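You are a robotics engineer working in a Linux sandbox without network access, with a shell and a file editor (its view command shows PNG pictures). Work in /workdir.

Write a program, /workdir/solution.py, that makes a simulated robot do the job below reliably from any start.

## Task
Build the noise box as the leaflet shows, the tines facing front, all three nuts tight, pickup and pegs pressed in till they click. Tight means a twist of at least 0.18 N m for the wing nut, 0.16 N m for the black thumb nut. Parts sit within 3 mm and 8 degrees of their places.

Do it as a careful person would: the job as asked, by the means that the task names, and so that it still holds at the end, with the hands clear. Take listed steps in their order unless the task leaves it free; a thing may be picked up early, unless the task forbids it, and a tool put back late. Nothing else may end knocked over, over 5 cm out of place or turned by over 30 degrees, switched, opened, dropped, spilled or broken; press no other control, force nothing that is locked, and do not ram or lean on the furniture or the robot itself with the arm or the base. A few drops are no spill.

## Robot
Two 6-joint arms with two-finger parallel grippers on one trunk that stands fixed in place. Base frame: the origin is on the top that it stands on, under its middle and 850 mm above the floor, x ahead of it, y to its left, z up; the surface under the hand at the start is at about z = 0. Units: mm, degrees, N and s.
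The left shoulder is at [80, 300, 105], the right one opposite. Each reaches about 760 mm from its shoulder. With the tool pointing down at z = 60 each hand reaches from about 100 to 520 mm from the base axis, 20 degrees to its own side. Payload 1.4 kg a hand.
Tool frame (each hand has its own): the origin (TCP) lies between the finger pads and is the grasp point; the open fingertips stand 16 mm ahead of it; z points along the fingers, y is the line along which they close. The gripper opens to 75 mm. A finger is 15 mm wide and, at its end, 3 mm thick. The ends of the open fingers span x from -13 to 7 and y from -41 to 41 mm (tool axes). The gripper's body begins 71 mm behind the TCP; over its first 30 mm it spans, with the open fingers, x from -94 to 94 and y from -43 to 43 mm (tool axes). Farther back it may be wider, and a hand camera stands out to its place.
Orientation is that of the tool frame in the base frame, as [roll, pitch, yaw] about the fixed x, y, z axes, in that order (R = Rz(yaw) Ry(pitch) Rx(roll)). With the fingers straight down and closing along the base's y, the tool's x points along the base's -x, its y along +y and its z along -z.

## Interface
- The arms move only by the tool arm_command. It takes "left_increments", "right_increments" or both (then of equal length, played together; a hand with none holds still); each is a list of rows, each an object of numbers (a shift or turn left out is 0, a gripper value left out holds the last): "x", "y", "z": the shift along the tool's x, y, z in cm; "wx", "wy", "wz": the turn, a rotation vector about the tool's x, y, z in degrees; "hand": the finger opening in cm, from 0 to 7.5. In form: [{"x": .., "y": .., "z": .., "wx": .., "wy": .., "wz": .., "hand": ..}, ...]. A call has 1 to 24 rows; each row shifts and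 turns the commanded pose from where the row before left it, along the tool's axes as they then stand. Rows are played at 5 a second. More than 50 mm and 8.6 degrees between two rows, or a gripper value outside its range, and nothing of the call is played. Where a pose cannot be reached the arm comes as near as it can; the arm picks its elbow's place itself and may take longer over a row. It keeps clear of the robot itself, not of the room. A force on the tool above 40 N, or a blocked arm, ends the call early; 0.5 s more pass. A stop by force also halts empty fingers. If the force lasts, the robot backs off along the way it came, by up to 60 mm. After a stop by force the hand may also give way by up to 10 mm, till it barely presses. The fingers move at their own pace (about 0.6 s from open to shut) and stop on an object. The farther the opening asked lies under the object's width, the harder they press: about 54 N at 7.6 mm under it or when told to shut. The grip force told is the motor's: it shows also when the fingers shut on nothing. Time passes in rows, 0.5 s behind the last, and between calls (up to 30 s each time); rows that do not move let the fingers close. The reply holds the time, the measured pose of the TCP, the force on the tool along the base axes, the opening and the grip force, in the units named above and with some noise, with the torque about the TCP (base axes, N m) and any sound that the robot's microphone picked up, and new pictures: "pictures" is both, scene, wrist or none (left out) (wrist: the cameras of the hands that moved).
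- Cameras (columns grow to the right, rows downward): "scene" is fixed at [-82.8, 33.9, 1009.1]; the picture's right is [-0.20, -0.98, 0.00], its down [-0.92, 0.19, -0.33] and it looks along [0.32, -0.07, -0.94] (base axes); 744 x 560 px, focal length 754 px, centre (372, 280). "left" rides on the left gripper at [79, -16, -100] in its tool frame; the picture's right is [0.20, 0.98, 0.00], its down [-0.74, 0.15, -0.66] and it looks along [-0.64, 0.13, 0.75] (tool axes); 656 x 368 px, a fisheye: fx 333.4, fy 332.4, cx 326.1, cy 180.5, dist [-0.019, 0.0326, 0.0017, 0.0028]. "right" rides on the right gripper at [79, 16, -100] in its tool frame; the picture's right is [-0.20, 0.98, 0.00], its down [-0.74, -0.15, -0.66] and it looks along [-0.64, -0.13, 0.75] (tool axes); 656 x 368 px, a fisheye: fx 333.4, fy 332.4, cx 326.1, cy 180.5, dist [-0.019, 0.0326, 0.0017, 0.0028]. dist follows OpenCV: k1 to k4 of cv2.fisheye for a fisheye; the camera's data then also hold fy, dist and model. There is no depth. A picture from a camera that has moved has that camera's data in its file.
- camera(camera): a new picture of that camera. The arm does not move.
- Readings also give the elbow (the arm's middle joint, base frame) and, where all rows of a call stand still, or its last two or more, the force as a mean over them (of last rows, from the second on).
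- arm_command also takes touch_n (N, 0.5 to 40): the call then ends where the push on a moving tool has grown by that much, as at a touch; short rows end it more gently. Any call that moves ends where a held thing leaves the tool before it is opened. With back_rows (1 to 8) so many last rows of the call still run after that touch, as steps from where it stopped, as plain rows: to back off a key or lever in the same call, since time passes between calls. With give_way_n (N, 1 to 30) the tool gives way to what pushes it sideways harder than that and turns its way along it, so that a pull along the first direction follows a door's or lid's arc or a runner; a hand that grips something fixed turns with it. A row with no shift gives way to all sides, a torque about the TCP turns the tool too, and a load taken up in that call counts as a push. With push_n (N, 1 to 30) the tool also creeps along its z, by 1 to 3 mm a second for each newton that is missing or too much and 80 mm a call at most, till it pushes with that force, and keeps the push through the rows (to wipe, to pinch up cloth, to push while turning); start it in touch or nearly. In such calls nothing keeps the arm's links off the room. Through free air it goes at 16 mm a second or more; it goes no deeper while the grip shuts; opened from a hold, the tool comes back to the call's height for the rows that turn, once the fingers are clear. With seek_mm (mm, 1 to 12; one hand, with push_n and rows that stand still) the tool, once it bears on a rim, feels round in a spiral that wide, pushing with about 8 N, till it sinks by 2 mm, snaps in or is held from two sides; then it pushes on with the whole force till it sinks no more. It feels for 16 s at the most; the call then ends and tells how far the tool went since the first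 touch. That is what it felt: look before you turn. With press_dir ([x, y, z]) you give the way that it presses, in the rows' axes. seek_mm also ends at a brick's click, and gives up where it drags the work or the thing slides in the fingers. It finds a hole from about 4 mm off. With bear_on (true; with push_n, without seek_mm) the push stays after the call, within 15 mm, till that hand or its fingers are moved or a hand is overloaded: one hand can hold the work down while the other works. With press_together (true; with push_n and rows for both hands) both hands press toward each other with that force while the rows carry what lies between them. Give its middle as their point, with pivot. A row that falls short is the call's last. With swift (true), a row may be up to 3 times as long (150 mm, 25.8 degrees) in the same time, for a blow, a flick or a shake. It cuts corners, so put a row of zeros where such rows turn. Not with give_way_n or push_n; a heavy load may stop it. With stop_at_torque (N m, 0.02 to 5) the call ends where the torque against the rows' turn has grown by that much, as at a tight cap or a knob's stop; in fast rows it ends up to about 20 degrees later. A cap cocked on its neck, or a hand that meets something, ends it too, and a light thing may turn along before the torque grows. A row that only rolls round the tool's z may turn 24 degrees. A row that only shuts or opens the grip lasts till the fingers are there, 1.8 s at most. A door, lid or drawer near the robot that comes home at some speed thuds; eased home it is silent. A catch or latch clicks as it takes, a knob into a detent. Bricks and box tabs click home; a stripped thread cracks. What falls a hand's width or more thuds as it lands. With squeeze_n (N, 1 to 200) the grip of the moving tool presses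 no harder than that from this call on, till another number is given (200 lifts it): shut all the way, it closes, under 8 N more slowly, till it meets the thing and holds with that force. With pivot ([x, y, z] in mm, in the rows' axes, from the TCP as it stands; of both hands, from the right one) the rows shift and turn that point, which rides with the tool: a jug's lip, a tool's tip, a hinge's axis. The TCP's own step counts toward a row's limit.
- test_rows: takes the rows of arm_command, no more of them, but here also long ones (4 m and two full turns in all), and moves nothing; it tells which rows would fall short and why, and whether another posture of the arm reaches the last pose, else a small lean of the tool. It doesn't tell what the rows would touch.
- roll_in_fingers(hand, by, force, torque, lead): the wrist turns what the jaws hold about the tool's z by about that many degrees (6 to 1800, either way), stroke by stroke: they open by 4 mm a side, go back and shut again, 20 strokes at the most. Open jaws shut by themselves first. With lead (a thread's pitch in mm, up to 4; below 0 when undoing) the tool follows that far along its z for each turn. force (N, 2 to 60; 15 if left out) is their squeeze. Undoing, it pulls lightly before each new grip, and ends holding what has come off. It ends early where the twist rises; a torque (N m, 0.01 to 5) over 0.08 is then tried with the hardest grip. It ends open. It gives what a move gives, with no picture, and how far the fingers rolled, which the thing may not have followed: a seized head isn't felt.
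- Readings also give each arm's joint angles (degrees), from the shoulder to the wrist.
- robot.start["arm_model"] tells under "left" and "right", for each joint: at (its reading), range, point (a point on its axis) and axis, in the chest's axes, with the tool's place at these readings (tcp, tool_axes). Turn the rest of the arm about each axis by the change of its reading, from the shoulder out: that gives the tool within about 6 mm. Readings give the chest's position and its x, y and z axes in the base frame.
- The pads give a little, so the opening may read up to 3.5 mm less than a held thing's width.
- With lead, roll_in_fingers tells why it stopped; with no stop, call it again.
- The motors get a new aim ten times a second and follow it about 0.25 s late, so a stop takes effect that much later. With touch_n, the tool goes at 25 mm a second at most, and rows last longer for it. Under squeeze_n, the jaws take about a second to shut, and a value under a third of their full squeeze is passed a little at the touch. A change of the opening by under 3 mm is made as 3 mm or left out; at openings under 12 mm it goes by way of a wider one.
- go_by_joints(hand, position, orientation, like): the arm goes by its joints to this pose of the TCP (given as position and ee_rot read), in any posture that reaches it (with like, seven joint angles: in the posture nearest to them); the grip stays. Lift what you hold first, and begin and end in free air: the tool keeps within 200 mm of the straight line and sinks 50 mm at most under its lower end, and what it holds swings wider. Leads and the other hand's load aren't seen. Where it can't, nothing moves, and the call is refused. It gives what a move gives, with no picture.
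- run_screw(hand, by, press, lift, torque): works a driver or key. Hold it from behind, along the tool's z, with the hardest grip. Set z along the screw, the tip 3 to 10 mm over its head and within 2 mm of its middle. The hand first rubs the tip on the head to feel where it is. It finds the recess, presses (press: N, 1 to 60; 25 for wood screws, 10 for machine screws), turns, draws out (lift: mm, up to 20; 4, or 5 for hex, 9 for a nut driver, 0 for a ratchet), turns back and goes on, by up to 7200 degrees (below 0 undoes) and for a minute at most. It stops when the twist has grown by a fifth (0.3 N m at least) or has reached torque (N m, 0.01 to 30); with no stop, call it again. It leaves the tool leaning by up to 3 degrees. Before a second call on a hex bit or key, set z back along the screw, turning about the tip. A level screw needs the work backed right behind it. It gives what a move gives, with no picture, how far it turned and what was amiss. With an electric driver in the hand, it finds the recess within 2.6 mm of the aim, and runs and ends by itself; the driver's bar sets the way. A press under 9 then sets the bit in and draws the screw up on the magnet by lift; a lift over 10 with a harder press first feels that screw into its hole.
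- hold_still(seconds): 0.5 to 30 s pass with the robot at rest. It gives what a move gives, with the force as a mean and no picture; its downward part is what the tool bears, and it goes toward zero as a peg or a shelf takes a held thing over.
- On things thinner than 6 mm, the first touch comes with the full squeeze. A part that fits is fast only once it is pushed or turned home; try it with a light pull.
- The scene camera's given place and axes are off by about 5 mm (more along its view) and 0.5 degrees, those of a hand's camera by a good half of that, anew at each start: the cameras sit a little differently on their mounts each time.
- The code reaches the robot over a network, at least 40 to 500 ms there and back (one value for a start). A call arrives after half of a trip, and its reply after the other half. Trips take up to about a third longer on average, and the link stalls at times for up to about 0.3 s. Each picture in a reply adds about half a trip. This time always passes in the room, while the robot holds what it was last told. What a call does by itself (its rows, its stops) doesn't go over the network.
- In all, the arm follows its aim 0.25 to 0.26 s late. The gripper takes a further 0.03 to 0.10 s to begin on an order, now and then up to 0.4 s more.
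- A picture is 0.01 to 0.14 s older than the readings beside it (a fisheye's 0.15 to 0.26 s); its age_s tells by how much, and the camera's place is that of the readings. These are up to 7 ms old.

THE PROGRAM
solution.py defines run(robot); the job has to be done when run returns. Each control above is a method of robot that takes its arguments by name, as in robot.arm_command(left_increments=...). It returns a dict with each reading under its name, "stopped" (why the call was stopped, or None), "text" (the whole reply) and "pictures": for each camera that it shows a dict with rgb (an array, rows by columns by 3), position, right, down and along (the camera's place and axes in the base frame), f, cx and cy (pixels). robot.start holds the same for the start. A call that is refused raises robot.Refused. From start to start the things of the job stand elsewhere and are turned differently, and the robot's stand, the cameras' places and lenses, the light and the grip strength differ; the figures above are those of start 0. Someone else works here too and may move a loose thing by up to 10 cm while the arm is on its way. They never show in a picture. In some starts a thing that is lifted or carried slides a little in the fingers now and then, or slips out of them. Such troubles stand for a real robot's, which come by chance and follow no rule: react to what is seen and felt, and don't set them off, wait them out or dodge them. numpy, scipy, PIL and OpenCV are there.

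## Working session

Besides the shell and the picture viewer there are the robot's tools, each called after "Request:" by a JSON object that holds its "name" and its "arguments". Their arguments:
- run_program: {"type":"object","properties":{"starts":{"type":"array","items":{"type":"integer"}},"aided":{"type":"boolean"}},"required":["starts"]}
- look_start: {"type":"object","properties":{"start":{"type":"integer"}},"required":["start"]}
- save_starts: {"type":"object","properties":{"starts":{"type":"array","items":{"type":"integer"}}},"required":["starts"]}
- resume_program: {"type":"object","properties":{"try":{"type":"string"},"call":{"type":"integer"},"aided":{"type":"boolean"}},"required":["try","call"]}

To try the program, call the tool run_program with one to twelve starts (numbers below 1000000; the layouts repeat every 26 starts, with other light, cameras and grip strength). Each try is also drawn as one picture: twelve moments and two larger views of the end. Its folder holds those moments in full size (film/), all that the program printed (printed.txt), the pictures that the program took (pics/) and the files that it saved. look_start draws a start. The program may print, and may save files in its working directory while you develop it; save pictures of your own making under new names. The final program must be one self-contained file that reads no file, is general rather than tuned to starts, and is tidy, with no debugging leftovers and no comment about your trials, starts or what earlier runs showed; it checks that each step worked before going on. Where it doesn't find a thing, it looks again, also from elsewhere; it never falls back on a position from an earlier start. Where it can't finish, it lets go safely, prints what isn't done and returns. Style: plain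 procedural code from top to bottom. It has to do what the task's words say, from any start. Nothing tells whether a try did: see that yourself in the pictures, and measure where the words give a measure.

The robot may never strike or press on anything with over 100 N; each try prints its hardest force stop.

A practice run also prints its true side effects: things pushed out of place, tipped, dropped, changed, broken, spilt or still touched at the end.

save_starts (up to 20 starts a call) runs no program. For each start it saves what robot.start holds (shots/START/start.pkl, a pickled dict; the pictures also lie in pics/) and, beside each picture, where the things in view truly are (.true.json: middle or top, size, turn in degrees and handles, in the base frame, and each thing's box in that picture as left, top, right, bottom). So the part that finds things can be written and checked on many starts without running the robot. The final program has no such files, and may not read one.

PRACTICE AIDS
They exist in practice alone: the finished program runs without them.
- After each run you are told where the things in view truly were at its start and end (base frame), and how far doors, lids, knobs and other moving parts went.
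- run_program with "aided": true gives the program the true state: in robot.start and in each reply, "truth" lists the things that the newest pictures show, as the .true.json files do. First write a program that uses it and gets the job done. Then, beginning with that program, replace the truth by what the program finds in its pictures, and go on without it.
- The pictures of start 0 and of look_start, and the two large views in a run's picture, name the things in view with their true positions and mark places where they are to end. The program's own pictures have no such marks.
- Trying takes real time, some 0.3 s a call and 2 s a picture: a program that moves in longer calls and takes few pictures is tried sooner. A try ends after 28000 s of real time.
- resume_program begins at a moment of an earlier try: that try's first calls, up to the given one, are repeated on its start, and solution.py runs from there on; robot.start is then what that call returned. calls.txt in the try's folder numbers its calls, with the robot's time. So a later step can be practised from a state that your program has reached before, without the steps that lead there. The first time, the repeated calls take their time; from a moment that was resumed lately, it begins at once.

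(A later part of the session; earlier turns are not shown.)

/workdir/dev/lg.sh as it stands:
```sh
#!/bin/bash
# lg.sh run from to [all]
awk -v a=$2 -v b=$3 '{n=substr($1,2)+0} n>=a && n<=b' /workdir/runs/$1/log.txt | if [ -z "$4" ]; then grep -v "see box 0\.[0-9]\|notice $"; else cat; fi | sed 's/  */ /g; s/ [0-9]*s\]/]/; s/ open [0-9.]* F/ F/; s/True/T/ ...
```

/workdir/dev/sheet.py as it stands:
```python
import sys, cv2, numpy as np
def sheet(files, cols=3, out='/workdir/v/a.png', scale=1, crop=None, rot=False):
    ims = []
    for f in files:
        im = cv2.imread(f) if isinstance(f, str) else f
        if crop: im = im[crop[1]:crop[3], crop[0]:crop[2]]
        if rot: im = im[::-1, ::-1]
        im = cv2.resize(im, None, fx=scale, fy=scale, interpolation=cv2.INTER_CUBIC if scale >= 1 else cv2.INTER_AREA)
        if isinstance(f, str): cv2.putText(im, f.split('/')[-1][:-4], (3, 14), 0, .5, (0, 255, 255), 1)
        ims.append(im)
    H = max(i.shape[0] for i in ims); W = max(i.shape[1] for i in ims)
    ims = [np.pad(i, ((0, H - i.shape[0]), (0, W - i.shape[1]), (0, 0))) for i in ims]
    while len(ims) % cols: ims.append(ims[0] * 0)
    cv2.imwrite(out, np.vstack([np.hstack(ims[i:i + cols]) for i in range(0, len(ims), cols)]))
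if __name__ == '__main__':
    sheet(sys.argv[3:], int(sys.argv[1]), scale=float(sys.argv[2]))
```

View /workdir/v/a.png

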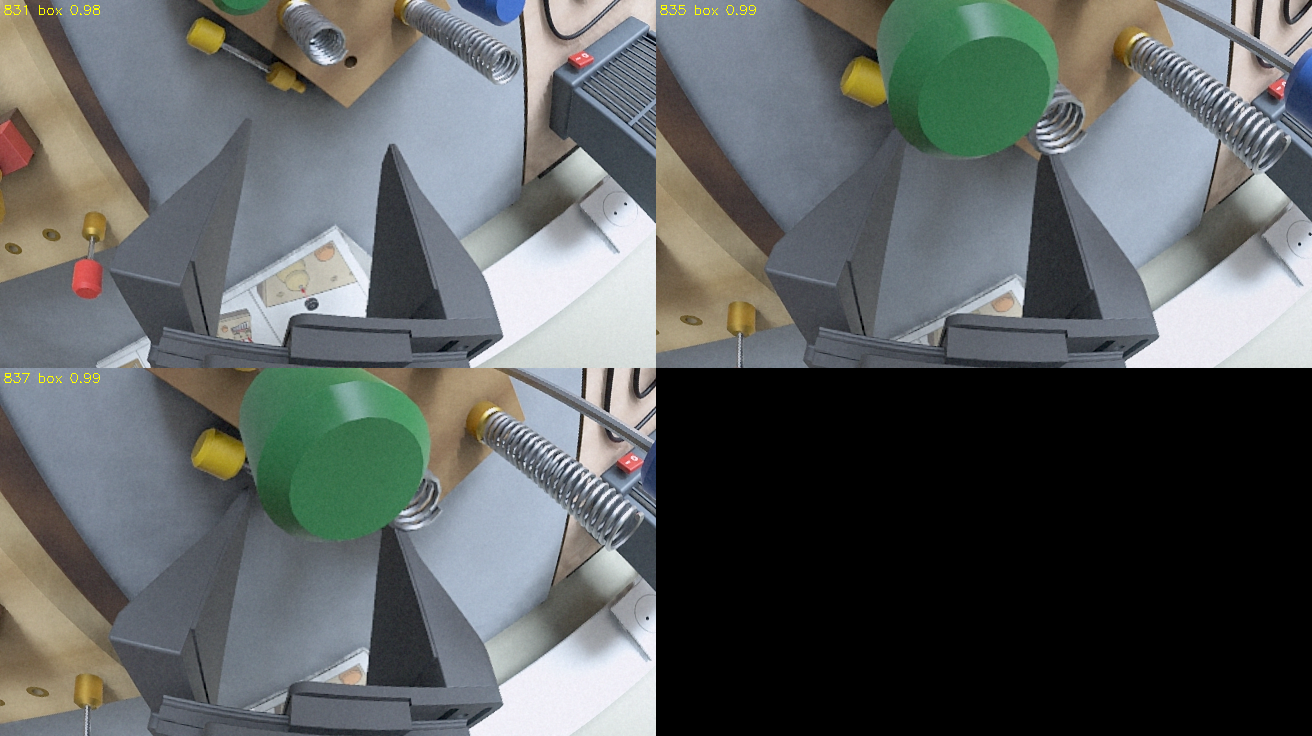

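```bash
cd /workdir; F='FOUND\|PLAN\|TROUBLE\|SEIZE\|FELL\|RELEASE\|SOUND\|STOP\|SLIP'; for a in "170 521 1044" "170 1108 1560" "171 100 500" "171 981 1399" "172 98 385" "172 1022 1124" "172 1229 1841"; do set -- $a; echo "== $a"; dev/lg.sh 039_start$1 $2 $3 | grep "$F" | grep -v "SEIZE\|STOP.*row" | cut -c1-125 | sed 's/ fallen//; s/ fits//; s/\.[0-9]*//g; s/ peg//; s/TROUBLE/!!/'; done
```

```text
== 170 521 1044
[521] PLAN red ('left', 'tilt 16')
[538] SLIP red [193 267 192]
[538] !! the red did not get to its place
[544] FELL [([168, 263, 20], 119)]
[561] FOUND red [191 268 31] t117 h-172 10 
[561] PLAN red ('left', 'tilt -78') [191 268 31] t117 h-172 move world 15 13
[569] !! the way to the red is blocked
[590] FOUND red [190 268 32] t119 h-172 9 
[590] PLAN red ('left', 'tilt -76') [190 268 32] t119 h-172 move world 15 13
[598] !! the way to the red is blocked
[619] FOUND red [190 268 33] t120 h-172 9 blind
[619] PLAN red ('left', 'tilt -33') [190 268 33] t120 h-172 blind world -18 16
[635] RELEASE ('[407 276 10] t92 h-103', 'world -40', 'low 0')
[651] FOUND red [398 270 3] t85 h-62 8 
[651] PLAN red ('left', 'tilt 88') [398 270 3] t85 h-62 move world 3 13
[663] RELEASE ('[400 277 7] t89 h-90', 'world 0', 'low 1')
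[678] FOUND red [396 276 8] t90 h-91 7 
[678] PLAN red ('left', 'tilt 57') [396 276 8] t90 h-91 fit world -33 15
[740] !! the red does not click
[750] PLAN red ('left', 'tilt 0')
[778] SOUND heard: snap F [-1 -0 0] [-1 0 -1]
[782] PLAN yellow ('left', 'tilt 0')
[798] SLIP yellow [264 111 181]
[798] !! the yellow did not get to its place
[804] FELL [([261, 200, 7], 89)]
[824] FOUND yellow [292 206 7] t90 h-171 12 
[824] PLAN yellow ('left', 'tilt 19') [292 206 7] t90 h-171 blind world 0 35
[838] RELEASE ('[367 180 7] t90 h-93', 'world 38', 'low 0')
[839] SOUND heard: pop F [0 -0 0] [-0 0 0]
[884] FOUND yellow [289 206 8] t89 h-172 38 
[884] PLAN yellow None [289 206 8] t89 h-172 None None None
[884] !! there is no room to take the yellow
[933] FOUND yellow [289 205 8] t89 h-175 38 
[933] PLAN yellow ('left', 'tilt -35') [289 205 8] t89 h-175 blind world 0 26
[945] !! the fingers missed the yellow
[993] FOUND yellow [281 205 7] t90 h-173 36 blind
[993] PLAN yellow ('left', 'tilt -17') [281 205 7] t90 h-173 blind world 18 64
[1002] !! the fingers missed the yellow
[1027] FOUND yellow [274 206 9] t92 h-170 13 
[1027] PLAN yellow ('left', 'tilt -20') [274 206 9] t92 h-170 blind world 18 39
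[1039] !! the fingers missed the yellow
[1044] PLAN green ('left', 'tilt 8')
== 170 1108 1560
[1108] PLAN blue ('left', 'tilt 8')
[1125] SLIP blue [297 52 215]
[1125] !! the blue did not get to its place
[1131] FELL [([245, 103, 64], 83)]
[1152] FOUND blue [289 87 56] t82 h163 12 
[1152] PLAN blue ('left', 'tilt -43') [289 87 56] t82 h163 fit world 39 15
[1238] !! the blue does not go on
[1299] !! the place of the blue is out of reach
[1302] !! the blue cannot be fitted as it is held
[1304] RELEASE ('[400 48 9] t91 h90', 'world 8', 'low 0')
[1338] FOUND blue [401 49 7] t90 h88 10 
[1338] PLAN blue ('left', 'tilt -57') [401 49 7] t90 h88 fit world 33 15
[1370] SOUND heard: snap F [1 0 0] [0 -0 -0]
[1374] PLAN short spring ('left', 'tilt 8')
[1392] SOUND heard: thud F [-1 1 -1] [-0 0 0]
[1393] SLIP short spring [296 51 225]
[1393] !! the short spring did not get to its place
[1400] FELL [([303, 202, 8], 90)]
[1443] FOUND short spring [327 216 11] t96 h-151 37 
[1443] PLAN short spring ('left', 'tilt -39') [327 216 11] t96 h-151 blind world 0 34
[1452] !! the fingers missed the short spring
[1473] FOUND short spring [315 215 8] t92 h-157 10 
[1473] PLAN short spring ('left', 'tilt 30') [315 215 8] t92 h-157 blind world 18 41
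[1486] !! the fingers missed the short spring
[1508] FOUND short spring [301 216 9] t97 h-154 10 blind
[1508] PLAN short spring ('left', 'tilt 23') [301 216 9] t97 h-154 blind world 36 38
[1520] !! the fingers missed the short spring
[1541] FOUND short spring [293 204 8] t92 h-168 9 
[1541] PLAN short spring ('left', 'tilt -22') [293 204 8] t92 h-168 blind world 0 55
[1552] !! the fingers missed the short spring
[1557] PLAN long spring ('left', 'tilt 16')
== 171 100 500
[100] PLAN left wing nut ('right', 'tilt 16')
[118] SLIP left wing nut [312 53 111]
[118] !! the left wing nut did not get to its place
[124] FELL [([440, -41, 9], 0), ([437, 3, 7], 90)]
[140] FOUND left wing nut [429 -9 6] t90 h58 9 
[140] PLAN left wing nut ('left', 'tilt -57') [429 -9 6] t90 h58 move world 33 31
[148] !! the left wing nut is no longer in its place
[168] FOUND left wing nut [432 -10 6] t90 h70 8 
[168] PLAN left wing nut ('left', 'tilt -45') [432 -10 6] t90 h70 move world 45 31
[182] FOUND left wing nut [432 -11 6] t90 h70 8 
[182] PLAN left wing nut ('left', 'tilt 63') [432 -11 6] t90 h70 move world -27 31
[208] RELEASE ('[433 245 1] t12 h-0', 'world 50', 'low 0')
[220] FOUND left wing nut [426 247 0] t0 h131 4 
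[220] PLAN left wing nut ('left', 'tilt 16')
[270] PLAN right wing nut ('right', 'tilt 8')
[289] SLIP right wing nut [359 -30 128]
[289] !! the right wing nut did not get to its place
[295] FELL [([396, -20, 7], 90), ([293, 75, 76], 0)]
[314] FOUND right wing nut [402 -26 6] t90 h172 12 
[314] PLAN right wing nut ('right', 'tilt -87') [402 -26 6] t90 h172 move world -3 31
[320] !! the right wing nut is no longer in its place
[345] FOUND right wing nut [401 -22 15] t90 h172 15 
[345] PLAN right wing nut ('right', 'tilt -87') [401 -22 15] t90 h172 move world -3 31
[349] PLAN right wing nut ('right', 'tilt -81') [397 -25 15] t90 h171 blind world -0 32
[361] !! the fingers missed the right wing nut
[383] FOUND right wing nut [401 -26 6] t90 h172 11 blind
[383] PLAN right wing nut ('right', 'tilt -82') [401 -26 6] t90 h172 blind world -0 31
[397] RELEASE ('[115 -139 6] t53 h-9', 'world -38', 'low 1')
[418] FOUND right wing nut [127 -146 6] t90 h-10 12 
[418] PLAN right wing nut ('right', 'tilt -81') [127 -146 6] t90 h-10 move world 9 31
[424] !! the right wing nut is no longer in its place
[477] FOUND right wing nut [125 -147 6] t90 h-2 42 blind
[477] PLAN right wing nut ('right', 'tilt 8') [125 -147 6] t90 h-2 blind world -18 12
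[493] !! the right wing nut cannot be lifted
[499] PLAN pickup ('right', 'tilt 8')
== 171 981 1399
[981] PLAN blue ('left', 'tilt 24')
[999] SLIP blue [217 148 234]
[999] !! the blue did not get to its place
[1005] FELL [([195, 119, 7], 89)]
[1090] FOUND blue [250 124 12] t92 h-176 78 blind
[1090] PLAN blue ('left', 'tilt -25') [250 124 12] t92 h-176 blind world 18 33
[1101] !! the fingers missed the blue
[1121] FOUND blue [248 119 2] t87 h-178 9 
[1121] PLAN blue ('right', 'tilt -24') [248 119 2] t87 h-178 blind world 36 24
[1134] !! the fingers missed the blue
[1253] FOUND blue [250 122 6] t90 h179 107 blind
[1253] PLAN blue ('right', 'tilt 29') [250 122 6] t90 h179 blind world 18 30
[1266] !! the fingers missed the blue
[1384] FOUND blue [249 126 8] t90 h-178 106 blind
[1384] PLAN blue ('left', 'tilt -27') [249 126 8] t90 h-178 blind world -18 26
[1394] !! the fingers missed the blue
[1399] PLAN short spring ('right', 'tilt 16')
== 172 98 385
[98] PLAN left wing nut ('right', 'tilt -8')
[117] SLIP left wing nut [340 -59 124]
[117] !! the left wing nut did not get to its place
[123] FELL [([423, -48, 9], 0), ([341, -75, 50], 90)]
[139] FOUND left wing nut [328 -83 49] t90 h80 9 
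[139] PLAN left wing nut ('left', 'tilt -45') [328 -83 49] t90 h80 move world 45 31
[155] FOUND left wing nut [327 -84 49] t90 h85 11 
[155] PLAN left wing nut ('left', 'tilt -45') [327 -84 49] t90 h85 move world 45 31
[161] !! the left wing nut is no longer in its place
[184] FOUND left wing nut [328 -83 49] t90 h80 12 
[184] PLAN left wing nut ('left', 'tilt -69') [328 -83 49] t90 h80 move world 21 31
[200] !! the fingers missed the left wing nut
[228] FOUND left wing nut [312 -97 49] t90 h-147 16 blind
[228] PLAN left wing nut ('right', 'tilt 3') [312 -97 49] t90 h-147 blind world -0 11
[244] RELEASE ('[113 69 10] t88 h3', 'world 34', 'low 0')
[261] FOUND left wing nut [110 72 6] t90 h16 8 
[261] PLAN left wing nut ('left', 'tilt -69') [110 72 6] t90 h16 move world 21 31
[267] !! the left wing nut is no longer in its place
[285] FOUND left wing nut [110 72 6] t90 h13 6 
[285] PLAN left wing nut ('left', 'tilt -69') [110 72 6] t90 h13 move world 21 31
[296] FOUND left wing nut [110 72 6] t90 h14 7 
[296] PLAN left wing nut ('right', 'tilt -81') [110 72 6] t90 h14 move world 9 31
[312] FOUND left wing nut [110 72 6] t90 h17 9 
[312] PLAN left wing nut ('right', 'tilt 87') [110 72 6] t90 h17 move world -3 31
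[336] RELEASE ('[396 -350 4] t39 h-0', 'world 50', 'low 0')
[349] FOUND left wing nut [390 -348 0] t0 h89 4 
[349] PLAN left wing nut ('right', 'tilt 24')
[385] PLAN right wing nut ('right', 'tilt 8')
== 172 1022 1124
[1022] PLAN yellow ('left', 'tilt 0')
[1037] SLIP yellow [337 138 214]
[1037] !! the yellow did not get to its place
[1043] FELL [([309, 153, 7], 89)]
[1059] FOUND yellow [333 153 7] t90 h-177 9 
[1059] PLAN yellow None [333 153 7] t90 h-177 None None None
[1059] !! there is no room to take the yellow
[1078] FOUND yellow [334 152 6] t89 h-177 9 
[1078] PLAN yellow None [334 152 6] t89 h-177 None None None
[1078] !! there is no room to take the yellow
[1101] FOUND yellow [334 153 7] t90 h-177 13 blind
[1101] PLAN yellow None [334 153 7] t90 h-177 None None None
[1101] !! there is no room to take the yellow
[1120] FOUND yellow [333 154 7] t90 h-176 9 
[1120] PLAN yellow None [333 154 7] t90 h-176 None None None
[1120] !! there is no room to take the yellow
[1124] PLAN green ('left', 'tilt 8')
== 172 1229 1841
[1229] PLAN blue ('left', 'tilt 16')
[1247] SOUND heard: thud F [-1 1 -2] [-0 -0 1]
[1248] SLIP blue [338 54 246]
[1248] !! the blue did not get to its place
[1254] FELL [([301, 120, 67], 66)]
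[1279] FOUND blue [331 141 45] t66 h-150 17 
[1279] PLAN blue ('left', 'tilt -45') [331 141 45] t66 h-150 fit world 21 15
[1333] SOUND heard: pop F [0 -0 4] [-0 -1 0]
[1335] !! the blue has left its hole
[1339] !! the blue cannot be fitted as it is held
[1342] !! the blue cannot be fitted as it is held
[1344] RELEASE ('[120 -56 7] t90 h90', 'world -12', 'low 0')
[1371] FOUND blue [120 -51 6] t89 h90 8 
[1371] PLAN blue ('left', 'tilt -56') [120 -51 6] t89 h90 fit world 33 15
[1397] SOUND heard: snap F [-0 -2 0] [0 0 0]
[1401] PLAN short spring ('left', 'tilt 8')
[1433] !! the short spring has left its hole
[1458] !! the short spring has left its hole
[1492] !! the short spring has left its hole
[1518] !! the short spring has left its hole
[1520] RELEASE ('[411 259 3] t55 h121', 'world -48', 'low 0')
[1547] FOUND short spring [419 258 5] t89 h119 8 
[1547] PLAN short spring ('left', 'tilt 50') [419 258 5] t89 h119 fit world -39 16
[1576] !! the fingers do not get round the short spring
[1581] PLAN long spring ('left', 'tilt 24')
[1598] SOUND heard: thud F [-0 1 -2] [-0 0 -0]
[1599] SLIP long spring [355 138 180]
[1599] !! the long spring did not get to its place
[1605] FELL [([368, 179, 8], 90)]
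[1623] FOUND long spring [330 211 8] t89 h-50 12 
[1623] PLAN long spring ('left', 'tilt 80') [330 211 8] t89 h-50 move world -9 16
[1634] FOUND long spring [329 212 8] t90 h-52 7 
[1634] PLAN long spring ('left', 'tilt 69') [329 212 8] t90 h-52 move world 21 16
[1663] !! the fingers do not get round the long spring
[1682] FOUND long spring [330 213 5] t80 h-54 9 
[1682] PLAN long spring ('left', 'tilt 65') [330 213 5] t80 h-54 fit world -15 16
[1689] !! the long spring is no longer in its place
[1708] FOUND long spring [331 211 3] t83 h-52 9 blind
[1708] PLAN long spring ('left', 'tilt 57') [331 211 3] t83 h-52 blind world 0 25
[1725] RELEASE ('[121 76 8] t89 h-92', 'world -8', 'low 0')
[1743] FOUND long spring [75 69 2] t71 h-48 11 
[1743] PLAN long spring ('right', 'tilt -56') [75 69 2] t71 h-48 fit world 15 16
[1750] PLAN long spring ('right', 'tilt -53') [75 73 2] t80 h-56 fit world 27 16
[1753] PLAN long spring ('right', 'tilt -60') [73 76 3] t87 h-58 fit world 27 16
[1837] SOUND heard: snap F [1 0 -0] [-0 -0 0]
```

```bash
cd /workdir; dev/lg.sh 039_start172 1401 1460 | cut -c1-170; echo; dev/lg.sh 039_start170 824 842 all | cut -c1-140
```

```text
[1401] see box 1.0 0.97/1.94 152 [0.9 -0.7 0.7 -0.1 -0.2 -0.1]
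[1401] mounted blue peg T 0.79/1.68 53 z 0 yaw 0
[1401] STATE 1401 before short spring
[1401] PLAN short spring ('left', 'tilt 8')
[1405] travel left T [251.8 219.0 112.5]
[1406] see short spring 0.7 0.71/1.23 65 [1.3 0.2 -0.8 0 -0.1 0]
[1408] see box 1.0 0.96/1.75 279 [-0.1 0.7 0.2 0.1 -0.1 0.2]
[1408] see short spring 0.8 0.79/1.29 84 [1.1 0.4 -1.2 0 0 0]
[1408] settle T 0 [0.3 -0.3 1.3 -0.5 -0.4 -0.1]
[1409] glide T [0.9 -1.0 -0.8 -0.3 -0.2 -0.1]
[1410] see box 1.0 0.98/1.76 282 [-0.2 0.2 0.2 0.1 -0.1 0.1]
[1410] see short spring 0.7 0.69/1.24 88 [1.2 0.4 -1.2 0 -0.1 0]
[1412] settle T 2 [-0.3 0.1 0.1 -0.4 -0.6 -0.2]
[1413] see box 1.0 0.95/1.72 276 [-0.3 -0.1 -0.1 0 0 0]
[1413] see short spring 0.7 0.67/1.27 88 [0.6 0 -0.4 0 0 0]
[1415] see box 1.0 0.96/1.65 220 [0.5 0.1 -0.3 0 -0.1 0.1]
[1415] load T 0.70/1.30 54 [0.6 0.4 -0.1 0.2 -0.8 0] rel [-267.6 -49.6 -25.8 0.2 -0.8 28.1] F [-1.0 0 -0.2]
[1416] glide T [0 0.1 0.3 0.1 0.2 0]
[1417] see box 1.0 0.96/1.69 240 [0.2 0.3 -0.1 0.1 0 0]
[1417] load T 0.72/1.25 60 [0.1 0.1 0 0 -0.1 0] rel [-267.5 -49.6 -2.1 0.3 -1.1 28.0] F [-0.3 0 -0.7]
[1417] turn 330
[1418] travel left T [329.4 -36.3 101.9]
[1419] see box 1.0 1.00/1.99 279 [0.3 1.0 -0.4 -0.2 -0.2 0.1]
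[1419] load T 0.57/0.92 47 [0.2 0 0 0 -0.2 0] SLID 0.77/1.23 62 [2.5 0.3 -7.4 -0.3 -0.6 -0.1] rel [-4.6 -0.7 13.5 -0.6 0.3 1.0] F [-0.9 2.0 -1.3]
[1420] settle T 1 [0.8 -0.7 0.3 0.1 -1.2 -0.9]
[1421] see box 1.0 1.00/1.99 239 [-0.3 0.1 -0.3 -0.1 0 0]
[1421] load T 0.65/0.91 53 [0 0 0 0 0 0] rel [0.6 0 18.7 0 -1.2 0.9] F [0.4 -0.2 -0.4]
[1422] settle T 1 [-0.2 0 0.9 0.1 -1.1 0.4]
[1423] see box 1.0 0.98/1.94 288 [-0.2 0.3 0.1 -0.2 0 0]
[1423] load T 0.65/0.91 52 [0.1 0.1 0 0 -0.1 0] rel [0.7 0.8 15.0 -0.3 -1.0 -0.5] F [-1.9 0.5 -0.1]
[1424] dip 13.0 T
[1425] see box 1.0 0.99/1.95 289 [-0.1 0.4 -0.7 -0.4 0.1 -0.1]
[1425] load T 0.77/1.19 58 [0.1 0 0 0 -0.1 0] rel [0.1 -1.4 1.8 -1.8 -0.2 -0.4] F [-2.1 2.8 2.0]
[1426] bear 12 T [1.3 0 -2.6 0.5 -0.8 0.5] F [0 0.7 0.1]
[1427] see box 1.0 1.00/1.97 295 [0.6 -0.3 -0.2 -0.1 0 -0.1]
[1427] load T 0.78/1.18 58 [0 0 0 0 0 0] rel [-0.1 -1.1 2.7 -0.4 -0.8 -0.4] F [0 0.7 0.1]
[1428] bear 20 T [0.9 -0.7 -2.6 0.4 -0.7 0.4] F [0.6 0.2 1.1]
[1429] see box 1.0 1.00/1.97 295 [0 0 -0.2 -0.1 0 0]
[1429] load T 0.78/1.20 58 [0 0 0 0 0 0] rel [-0.1 -1.1 2.7 -0.4 -0.7 -0.4] F [0.6 0.2 1.1]
[1430] bear 26 T [0.7 0 -2.7 0.4 -0.5 0.4] F [1.6 -1.2 2.4]
[1431] see box 1.0 1.00/1.97 293 [0.6 0.2 -0.2 0 -0.1 0]
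[1431] load T 0.77/1.19 57 [0 0 0 0 0 0] rel [-0.1 -1.1 2.7 -0.3 -0.6 -0.3] F [1.6 -1.2 2.4]
[1432] bear 26 T [0.5 9.1 -2.6 2.1 -0.7 0.5] F [1.0 -2.9 1.7]
[1433] see box 1.0 0.99/1.94 198 [-0.2 -0.7 -0.5 0.1 -0.1 0.2]
[1433] load T 0.72/1.00 53 [0.1 0 0 0 -0.1 0] rel [8.6 3.9 2.9 0.3 1.7 -0.6] F [1.0 -2.9 1.7]
[1433] TROUBLE the short spring has left its hole
[1436] see box 1.0 0.99/1.93 199 [-0.5 -0.4 -0.2 0 -0.1 0]
[1436] load T 0.69/0.98 51 [0.1 0 0 0 -0.1 0] rel [8.7 3.9 3.2 0.3 1.6 -0.7] F [-1.4 3.4 -1.3]
[1436] turn 0
[1437] travel left T [324.6 -41.4 108.7]
[1438] see box 1.0 1.00/1.99 111 [0.1 -0.5 -0.4 0 0 0]
[1438] load T 0.57/0.89 45 [0 0 0 0 0 0] rel [0.8 -1.0 20.6 -0.3 0 -0.9] F [-1.0 2.6 -1.8]
[1439] settle T 1 [-0.2 0.5 -0.5 -0.8 -0.6 0.5]
[1440] see box 1.0 1.00/1.98 111 [0.2 -0.1 -0.1 0.1 -0.1 0]
[1440] load T 0.64/0.99 51 [-0.1 0 0 0 0.1 0] rel [1.2 0.7 19.4 0 0 -0.5] F [0.7 -2.5 0.6]
[1447] settle T 7 [-0.2 0.3 -1.0 -1.0 -0.8 1.5]
[1448] see box 1.0 1.00/1.99 112 [0.4 0.2 -0.4 0 -0.1 0]
[1448] load T 0.62/0.92 50 [0 0 0 0 0 0] rel [0.6 0.3 17.0 -0.4 0.5 -1.5] F [0.4 -0.7 0.7]
[1449] dip 15.0 T
[1450] see box 1.0 1.00/2.00 100 [-0.4 -0.2 -1.0 0.1 0 0]
[1450] load T 0.78/1.10 50 [0 0 0 0 0 0] rel [1.1 0.5 2.0 -1.3 2.0 -1.5] F [-1.5 1.2 2.9]
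[1451] bear 12 T [-0.7 1.6 -2.8 0.1 -0.1 1.1] F [2.1 -2.8 4.3]
[1452] see box 1.0 0.99/1.99 99 [0.5 -0.3 -0.1 0 -0.2 0.1]
[1452] load T 0.64/1.06 38 [-0.1 0 0 0 0.1 0] rel [1.2 0.8 2.8 -0.1 0.1 -1.1] F [2.1 -2.8 4.3]
[1453] bear 20 T [-0.9 1.1 -2.8 0.1 0.1 1.0] F [2.9 -2.0 4.3]
[1454] see box 1.0 0.99/1.99 99 [-0.1 0 -0.1 0 -0.1 0]
[1454] load T 0.68/1.10 42 [-0.1 0 0 0 0.1 0] rel [1.1 0.8 2.8 0 0 -1.0] F [2.9 -2.0 4.3]
[1455] bear 26 T [-0.8 1.0 -2.7 0.2 0.2 0.9] F [0.3 -0.3 0.9]
[1456] see box 1.0 1.00/2.00 99 [-0.2 -0.1 -0.1 0 -0.1 0]
[1456] load T 0.70/1.14 44 [0 -0.1 0 0 0 0] rel [1.2 0.7 2.7 0.1 -0.2 -0.9] F [0.3 -0.3 0.9]
[1457] bear 26 T [-7.5 9.2 -2.6 2.5 0.4 0.4] F [0.1 1.1 -1.1]
[1458] see box 1.0 0.96/1.90 130 [0.3 0.6 -0.4 0.1 0 0]
[1458] load T 0.64/0.99 48 [0 0 0 0 0 0] rel [9.7 5.9 2.9 0.1 1.5 -0.4] F [0.1 1.1 -1.1]
[1458] TROUBLE the short spring has left its hole

[824] see box 0.9 0.89/1.42 308 [0 1.8 -0.3 -0.1 -0.2 0.3]
[824] notice 
[824] agreed [292.0 206.4 7.7] t90 h-171 1.01 1.16
[824] FOUND yellow peg [292.0 206.4 7.7] t90 h-171 12 
[824] SEIZE yellow peg ('left', 'w35 o61', '[0 -0.3 -0.9]')
[824] PLAN yellow peg ('left', 'tilt 19') fallen [292.0 206.4 7.7] t90 h-171 fits blind world 0 35.33061528505662
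[827] travel left T [241.4 194.0 83.1]
[828] see box 0.9 0.88/1.41 227 [0.3 -0.1 0.4 0 -0.2 0.1]
[828] notice 
[830] see box 0.8 0.80/1.20 208 [0.5 -0.5 0.5 0 -0.3 0]
[830] settle T 0 [-2.1 -0.4 0.7 -0.2 0.3 0.1]
[831] glide T [-1.2 -0.7 1.5 -0.2 0.1 0.1]
[832] see box 0.8 0.80/1.18 185 [0.6 -0.2 0.2 -0.1 -0.1 0]
[833] settle T 1 [0.2 0.2 0.4 0 -0.4 -0.2]
[834] see box 0.8 0.79/1.18 182 [0.1 -0.1 -0.1 0 -0.1 -0.1]
[836] see box 1.0 0.97/1.65 119 [0.1 0 -0.1 0.1 0 0]
[836] load T 0.22/0.69 13 [-0.1 -0.3 -0.1 0.2 0.1 -0.2] SLID 0.49/1.14 36 [-5.2 -3.0 -3.3 1.0 0.3 -0.2] rel [-109.0 73.5 -17.7 73.0 66.3 -74
[837] glide T [-4.8 2.2 12.1 0.1 0.7 0.2]
[838] load T 0.28/0.36 40 [-0.3 0.4 0 0.2 0.1 -0.3] SLID 0.52/1.16 43 [14.6 1.5 6.1 -3.3 -2.9 9.1] rel [-104.7 71.6 -25.3 72.7 59.1 -66.8] F
[838] RELEASE ('[367.2 180.3 7.8] t90 h-93', 'world 38', 'low 0')
[839] SOUND heard: pop F [0.1 -0.8 0.6] [-0.3 0.3 0.2]
[839] travel left T [347.0 126.3 67.3]
[840] see box 0 0.15/0.17 21 [0.3 0 0.5 0.1 0 -0.1]
[840] see box 0 0.21/0.29 21 [2.4 -0.4 0.3 0 0 -0.1]
[840] see box 0 0.12/0.18 38 [2.8 3.1 -0.7 -0.1 0.2 -0.8]
[841] glide T [1.1 1.5 -0.1 0.1 -0.3 0.4]
[842] settle T 1 [-0.2 -1.0 0.4 -0.6 -0.3 -0.4]
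```

```bash
cd /workdir/dev; export OMP_NUM_THREADS=1; python3 show.py 039_start172 4 330 1417 1419 1425 1433 1417r 1419r 1425r 1433r
```

```text
(no output)
```

View /workdir/v/a.png

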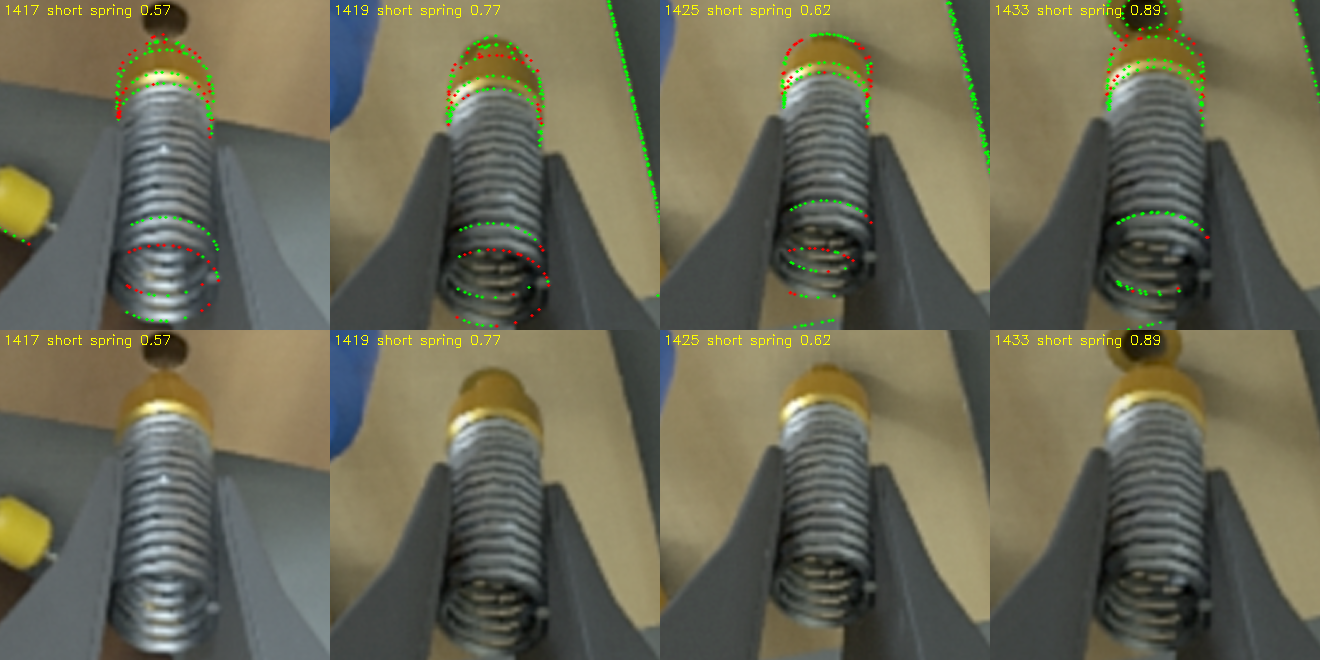

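```bash
cd /workdir; cat src/d_vision.py | sed -n 1,162p; grep -c "load T.*SLID" runs/03[5-9]*/log.txt | tr '\n' ' ' | sed 's/runs.//g; s/.log.txt//g; s/_start/-/g'
```

```text
# ---------------------------------------------------------------- fitting shapes to pictures

# A tint is log(red / green), log(blue / green) and log brightness. Colours are ranges of tints less that of the table.
GREY = np.array([-0.08, 0.02, 4.67])
COLOURS = {
    'brass': ((0.1, -3, -2), (0.4, -0.5, 2)), 'orange': ((0.42, -3, -2), (0.8, -0.4, 2)),
    'red': ((0.55, -0.36, -2), (3, 0.2, 2)), 'yellow': ((0.05, -3, -0.6), (0.4, -0.9, 2)),
    'green': ((-3, -1, -2), (-0.25, 0.1, 2)), 'blue': ((-3, 0.25, -2), (-0.1, 3, 2)),
    'walnut': ((0.15, -0.38, -3), (0.45, -0.05, -0.3)), 'wood': ((0.08, -0.6, -0.7), (0.38, -0.17, 2)),
    'black': ((-0.13, -0.15, -5), (0.13, 0.15, -0.55)), 'white': ((-0.1, -0.17, 0.22), (0.12, 0.1, 5)),
}


def prepare(picture):
    """Adds a smoothed image, its tints and a field of edge directions (by the doubled angle) to a picture."""
    image = cv2.GaussianBlur(np.asarray(picture['rgb'], np.float32), (0, 0), 0.6)
    gx, gy = cv2.Sobel(image, -1, 1, 0, scale=0.125), cv2.Sobel(image, -1, 0, 1, scale=0.125)
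    xx, yy, xy = (gx * gx).sum(-1), (gy * gy).sum(-1), (gx * gy).sum(-1)
    power = np.sqrt(xx + yy + 1e-3)
    field = np.dstack([xx - yy, 2 * xy]) / (power * (power + 5))[..., None]
    tints = cv2.transform(np.log(image + 8), np.array([[1, -1, 0], [0, -1, 1], [1 / 3, 1 / 3, 1 / 3]]))
    return dict(picture, image=image, field=field, tints=tints, paints={})


def paint(picture, colours):
    """How surely each pixel has one of these colours, from 0 to 1."""
    if colours not in picture['paints']:
        tints = picture['tints'] - picture['table']
        inside = [(np.minimum(tints - low, high - tints) / (0.08, 0.1, 0.25)).min(-1) for low, high in map(COLOURS.get, colours)]
        picture['paints'][colours] = np.clip(np.max(inside, 0) + 0.5, 0, 1).astype(np.float32)
    return picture['paints'][colours]


def in_frame(picture, pixels):
    return ((pixels > 3) & (pixels < np.array(np.shape(picture['rgb'])[1::-1]) - 4)).all(1)


def hidden(solids, eye, points, grow):
    """Which points lie behind one of the solids (each given by its planes), as seen from the eye."""
    behind = np.zeros(len(points), bool)
    for planes in solids:
        start = planes[:, :3] @ eye + planes[:, 3] - grow
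        change = (points - eye) @ planes[:, :3].T
        crossing = -start / np.where(np.abs(change) < 1e-9, 1e-9, change)
        enter = np.where(change < 0, crossing, 0).max(1)
        leave = np.where(change >= 0, crossing, 1).min(1)
        behind |= np.maximum(enter, 0) < np.minimum(leave, 1)
    return behind


def outline(picture, shape, X, blockers=(), spacing=3.0):
    """The edge points of a shape at pose X (camera frame) that should show, with their normals in the picture.

    Blockers are (shape, pose) pairs that may stand in the way. The normals of the rim point outward."""
    eye = inverse(X)[:3, 3]
    sight = eye - shape['points']
    front_a, front_b = (shape['face_a'] * sight).sum(1) > 0, (shape['face_b'] * sight).sum(1) > 0
    seen = length(np.cross(shape['steps'], sight)) / length(sight) ** 2 * picture['f']
    k = np.flatnonzero(((front_a != front_b) | (front_a & shape['crease'])) & (shape['rank'] < seen / spacing))
    pixels = project(picture, place(X, shape['points'][k]))
    whole, k = k, k[in_frame(picture, pixels)]
    framed, k = len(k), k[~hidden(shape['planes'], eye, shape['points'][k], -0.08)]
    in_front = len(k)
    short = shape['points'] + 5 * sight / length(sight)[:, None]
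    for other, Y in blockers:
        k = k[~hidden(other['planes'], inverse(Y)[:3, 3], place(inverse(Y) @ X, short[k]), 1.0)]
    points, steps = shape['points'][k], shape['steps'][k]
    outward = np.cross(steps, sight[k])
    outward *= np.where((outward * (shape['face_a'][k] + shape['face_b'][k])).sum(1) < 0, -1, 1)[:, None]
    pixels = project(picture, place(X, points))
    along = project(picture, place(X, points + 0.1 * steps)) - pixels
    normals = along[:, ::-1] * (1, -1) / (length(along)[:, None] + 1e-12)
    aside = project(picture, place(X, points + 0.1 * outward / length(outward)[:, None])) - pixels
    normals *= np.where((normals * aside).sum(1) < 0, -1, 1)[:, None]
    rim = front_a[k] != front_b[k]
    return {'points': points, 'pixels': pixels, 'normals': normals, 'rim': rim, 'painted': rim & shape['painted'][k],
            'shown': framed / max(len(whole), 1) * len(k) / max(in_front, 1)}


def agreement(field, pixels, normals):
    """How well the picture's edges at these pixels run across these normals, from -1 to 1."""
    found = sample(field, pixels)
    x, y = normals[..., 0], normals[..., 1]
    return found[..., 0] * (x * x - y * y) + found[..., 1] * 2 * x * y


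def contrast(mask, pixels, edge, width):
    """How much more of a mask lies just inside the rim of an outline at these pixels than just outside it."""
    rim, normals = pixels[:, edge['painted']], width * edge['normals'][edge['painted']]
    return (sample(mask, rim - normals) - sample(mask, rim + normals)).mean(1) if len(normals) else np.zeros(len(pixels))


def scan(picture, shape, starts, axes, span, blockers=(), mask=None):
    """Tries the shape on a grid of shifts along two axes, around each of some poses; gives the best pose."""
    scale = picture['f'] / length(starts[0][:3, 3])
    step = max(1.5 / scale, span / 9)
    field = cv2.GaussianBlur(picture['field'], (0, 0), 0.4 * step * scale)
    mask = None if mask is None else cv2.GaussianBlur(mask, (0, 0), 0.5 * step * scale)
    steps = np.arange(-int(span / step), int(span / step) + 1) * step
    grid = np.array(list(itertools.product(steps, steps))) @ axes
    best, best_pose = -np.inf, starts[0]
    for X in starts:
        edge = outline(picture, shape, X, blockers)
        edge = {key: edge[key][::1 + len(edge['points']) // 200] for key in ('points', 'normals', 'painted')}
        if len(edge['points']) >= 8:
            pixels = project(picture, (place(X, edge['points']) + grid[:, None]).astype(np.float32))
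            scores = agreement(field, pixels, edge['normals']).mean(1) - 0.01 * length(grid) / (span + step)
            if mask is not None:
                scores += 0.5 * contrast(mask, pixels, edge, max(2, step * scale))
            if scores.max() > best:
                best, best_pose = scores.max(), shift(*grid[scores.argmax()]) @ X
    return best_pose


def nearest_edges(picture, pixels, normals, reach):
    """For each point, how far along its normal the likeliest edge lies, and how clear that edge is."""
    offsets = np.arange(-reach - 1.5, reach + 1.6, 0.5)
    line = pixels[:, None] + offsets[:, None] * normals[:, None]
    aside = (normals[:, ::-1] * (1, -1))[:, None]
    profile = sum(sample(picture['image'], line + k * aside) for k in (-1, 0, 1)) / 3
    slope = length(profile[:, 4:] - profile[:, :-4])
    before, middle, after = slope[:, :-2], slope[:, 1:-1], slope[:, 2:]
    clear = middle / (middle + 12) * (agreement(picture['field'], line[:, 3:-3], normals[:, None]) > 0.1)
    clear *= (middle >= before) & (middle > after)
    rows = np.arange(len(pixels))
    k = (clear * np.exp(-0.7 * (offsets[3:-3] / reach) ** 2)).argmax(1)
    a, b, c = before[rows, k], middle[rows, k], after[rows, k]
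    return offsets[3:-3][k] + 0.25 * np.clip((a - c) / np.minimum(a - 2 * b + c, -1e-3), -2, 2), clear[rows, k]


def share_of(found, normals):
    """The share of an outline that was found. It counts for less if the edges across some direction are missing."""
    worst = eigvalsh(normals[found].T @ normals[found] + 3 * found.mean() * np.eye(2), normals.T @ normals + 3 * np.eye(2))[0]
    return min(found.mean(), worst + 0.2)


def fit(picture, shape, X, doubt, blockers=(), reaches=(6, 4, 2.5, 2)):
    """Moves a shape onto the picture's edges, as far as the covariance of its pose (in its own frame) allows.

    Gives the pose, what the picture alone tells about it (an information matrix), and the share of its edges found."""
    prior = np.linalg.inv(block_diag(doubt, 0.25 ** 2))
    v, start = np.zeros(7), X
    for reach in reaches:
        edge = outline(picture, shape, X, blockers)
        points, pixels, normals = edge['points'], edge['pixels'], edge['normals']
        if len(points) < 12:
            return {'pose': X, 'information': np.zeros((6, 6)), 'share': 0.0, 'edge': dict(edge, found=np.zeros(len(points), bool))}
        offsets, clear = nearest_edges(picture, pixels, normals, reach)
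        push = np.stack([((project(picture, place(X, points + 0.01 * e)) - pixels) * normals).sum(1) / 0.01
                         for e in np.eye(3)], 1)
        J = np.c_[push, np.radians(np.cross(points, push)), edge['rim']]
        offsets += J[:, :6] @ v[:6]
        for width in np.maximum(reach / np.array([1.5, 2.5, 4]), 0.6):
            weights = (clear > 0.3) * clear / (1 + ((offsets - J @ v) / width) ** 2) ** 2 / width ** 2
            information = J.T @ (J * weights[:, None])
            v = np.linalg.solve(information + prior, J.T @ (weights * offsets))
        X = start @ twist(v)
    found = (clear > 0.3) & (np.abs(offsets - J @ v) < 1)
    information = information[:6, :6] - np.outer(information[6, :6], information[6, :6]) / (information + prior)[6, 6]
    return {'pose': X, 'information': information, 'share': share_of(found, normals), 'edge': dict(edge, found=found)}


035-144:0 035-145:1 035-146:0 035-147:3 035-148:0 035-149:0 035-150:0 035-151:1 035-152:0 035-153:0 035-154:1 035-155:4 036-156:2 036-157:0 036-158:1 036-159:0 036-160:0 036-161:1 036-162:0 036-163:0 037-158:0 037-159:0 037-160:0 037-161:1 037-162:0 037-164:0 037-165:0 037-166:0 038-167:0 038-168:0 038-169:9 038-170:1 038-171:3 038-172:2 039-167:4 039-168:12 039-169:4 039-170:16 039-171:1 039-172:17 
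```

```bash
cd /workdir; cat src/b_shapes.py | sed -n 1,50p; cat dev/rec.py | head -50; sed -n 1,30p dev/at.py; ls runs | sed 's/_start.*//' | uniq -c | tr '\n' ' '; df -h . | tail -1
```

```text
# ---------------------------------------------------------------- shapes

def block(x0, x1, y0, y1, z0, z1):
    return np.array(list(itertools.product((x0, x1), (y0, y1), (z0, z1))), float)


def ring(x, y, z, radius, count=24):
    a = np.arange(count) * 2 * np.pi / count
    return np.stack([x + radius * np.cos(a), y + radius * np.sin(a), np.full(count, float(z))], 1)


def turned(profile, x=0, y=0, count=24):
    """The corners of a turned body, from the (radius, height) pairs of its profile."""
    return np.vstack([ring(x, y, z, radius, count) for radius, z in profile])


def circle(x, y, z, radius):
    return ring(x, y, z, radius, 48)[np.arange(49) % 48]


def make_shape(solids, lines=(), under=(), bare=(), borders=(), step=0.5):
    """A thing made of convex solids, with points along all its edges.

    Lines are drawn on faces that look up, and under on those that look down. Bare solids are of steel, which has
    no colour of its own, and borders are lines above which the colour ends."""
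    planes, edges = [], []
    for index, corners in enumerate([*solids, *bare]):
        hull = ConvexHull(corners)
        faces = hull.equations
        planes.append(faces[np.unique(faces.round(4), axis=0, return_index=True)[1]])
        for i, k in itertools.product(range(len(faces)), range(3)):
            j = hull.neighbors[i, k]
            bend = faces[i, :3] @ faces[j, :3]
            if j > i and bend < 0.9999:
                edges.append(np.r_[corners[np.delete(hull.simplices[i], k)].ravel(), faces[i, :3], faces[j, :3],
                                   bend < 0.6, index < len(solids)])
    for group, up in ((lines, 1), (under, -1)):
        edges += [np.r_[a, b, 0, 0, up, 0, 0, up, 1, 0] for line in group for a, b in zip(line, line[1:])]
    for line in borders:
        edges += [np.r_[a, b, 0, 0, 1, 0, 0, -0.5, 1, 1] for a, b in zip(line, line[1:])]
    edges = np.array(edges)
    span = edges[:, 3:6] - edges[:, :3]
    counts = np.ceil(length(span) / step).astype(int)
    which = np.repeat(np.arange(len(edges)), counts)
    fraction = np.concatenate([(np.arange(n) + 0.5) / n for n in counts])
    return {'solids': [*solids, *bare], 'planes': planes, 'points': edges[which, :3] + fraction[:, None] * span[which],
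            'steps': (span / counts[:, None])[which], 'face_a': edges[which, 6:9], 'face_b': edges[which, 9:12],
            'crease': edges[which, 12] > 0, 'painted': edges[which, 13] > 0, 'rank': np.arange(len(which)) * 0.618034 % 1}


import pickle, glob, cv2, numpy as np, time
class Rec:
    """records every call; notes added with .mark()"""
    def __init__(s, robot):
        s.robot = robot; s.start = robot.start; s.Refused = robot.Refused; s.f = open('rec.pkl', 'wb'); s.n = 0; s.put('start', {}, robot.start)
    def put(s, name, kw, r):
        d = {k: v for k, v in r.items() if k != 'pictures'}
        d['pictures'] = {c: {k: v for k, v in p.items() if k != 'rgb'} for c, p in (r.get('pictures') or {}).items()}
        pickle.dump((name, kw, d), s.f); s.f.flush()
    def mark(s, tag, **kw): pickle.dump(('mark', dict(kw, tag=tag), {'pictures': {}}), s.f); s.f.flush()
    def __getattr__(s, name):
        def call(**kw):
            try: r = getattr(s.robot, name)(**kw)
            except s.Refused as e:
                print('REFUSED', name, e); pickle.dump((name, kw, {'refused': str(e), 'pictures': {}}), s.f); s.f.flush(); raise
            s.n += 1; s.put(name, kw, r)
            if (r.get('stopped') and 'torque grew' not in r['stopped']) or 'out of reach' in r.get('text', ''): print('  !! call', s.n, name, r.get('stopped'), [l for l in r['text'].split('\n') if 'reach' in l][:1])
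            return r
        return call
def records(run, lazy=False):
    run = min(glob.glob(f'/workdir/runs/{run}*'), key=len); out = []; f = open(run + '/rec.pkl', 'rb')
    files = {c: sorted(glob.glob(f'{run}/pics/*_{c}.png'), key=lambda x: int(x.split('/')[-1].split('_')[0])) for c in ('left', 'right', 'scene')}
    while True:
        try: name, kw, d = pickle.load(f)
        except Exception: break
        for c, p in d['pictures'].items(): p['file'] = files[c].pop(0) if files[c] else None
        out.append((name, kw, d))
    return out
def full(d):
    d = dict(d); d['pictures'] = {c: dict(p, rgb=cv2.imread(p['file'])[:, :, ::-1].copy()) for c, p in d['pictures'].items()}
    return d
class End(BaseException): pass
class Replay:
    class Refused(Exception): pass
    def __init__(s, run):
        s.R = [r for r in records(run) if r[0] != 'mark']; s.start = full(s.R[0][2]); s.n = 0
    def mark(s, *a, **k): pass
    def __getattr__(s, name):
        def call(**kw):
            s.n += 1
            if s.n >= len(s.R) or s.R[s.n][0] != name: raise End(f'{s.n} wanted {name}')
            if 'refused' in s.R[s.n][2]: raise s.Refused(s.R[s.n][2]['refused'])
            return full(s.R[s.n][2])
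        return call
"""at.py run n name: the sightings of a part in the picture of call n"""
from tru import *
from rec import records, full
from show import fits
from sheet import sheet
import sys, time
CACHE = {}
def at(run, n):
    if run not in CACHE: CACHE.clear(); CACHE[run] = ([r for r in records(run) if r[0] != 'mark' and 'refused' not in r[2]], fits(run))
    R, F = CACHE[run]; begin(Fake(full(R[0][2])))
    ds = [d for d in F if d['n'] == n and d['layout'] is not None]
    m = ds[-1] if ds else dict([d for d in F if d['n'] == n][-1], layout=[d for d in F if d['n'] <= n and d['layout'] is not None][-1]['layout'])
    cam, p = list(full(R[n][2])['pictures'].items())[0]
    lib.camera_pose = lambda p: m['C']; lib.camera_seat = lambda h, mean=None: m['seat']
    L = dict(m['layout']); set_landmark('box', L.pop('box'), (1,) * 6); things.clear(); mounted.clear(); things.update(L); arms[cam]['opening'] = m['opening']
    return dict(developed(p, cam), C=m['C'], truth=R[n][2].get('truth'))
def crop(P, name, T, txt, size=250, zoom=2):
    im = cv2.resize(np.ascontiguousarray(P['rgb'][:, :, ::-1]), None, fx=zoom, fy=zoom, interpolation=cv2.INTER_CUBIC)
    e = outline(P, SHAPES[name], inverse(P['C']) @ T, lib.in_the_way(P, name))['pixels']; px = (e.mean(0) * zoom).astype(int) if len(e) else np.array([328, 184]) * zoom
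    for u in e: cv2.circle(im, tuple((zoom * u + .5).astype(int)), 1, (255, 0, 255), -1)
    im = cv2.copyMakeBorder(im, size, size, size, size, 0)[px[1] + size // 2:px[1] + size // 2 + size, px[0] + size // 2:px[0] + size // 2 + size].copy(); cv2.putText(im, txt, (2, 12), 0, .4, (0, 255, 255), 1); return im
if __name__ == '__main__':
    run, n, name = sys.argv[1], int(sys.argv[2]), sys.argv[3]; P = at(run, n); fallen.add(name); things.pop(name, None); ims = []
    s0 = lib.sight
    def s1(p, name, T, span, turn):
        t = time.time(); r = s0(p, name, T, span, turn); txt = f'{T[:3, 3].round()} z{T[2, 2]:.0f} -> {r[0][:3, 3].round()} {yaw_of(r[0]):.0f} w{r[1]:.2f} s{r[2]:.2f}'
        print(txt, f'{time.time() - t:.1f}s'); ims.append(crop(P, name, r[0], txt[txt.index('z'):].replace('.]', ']').replace('. ', ' '), 330)); return r
    lib.sight = s1; lib.best_sighting(P, name); sheet(ims[:12], 4)
      1 003       1 004       1 005       1 006       4 007       1 008       1 009       1 010       3 011       2 012       1 013       2 014       2 015       1 016       2 017       4 018      10 019       4 020       1 021       4 022       1 023       4 024       4 025       6 026      12 027      12 028      12 029      12 030       2 031       1 032       1 033       1 034      12 035       8 036       8 037       6 038       6 039 /dev/vda        252G   12G   70G  15% /
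```

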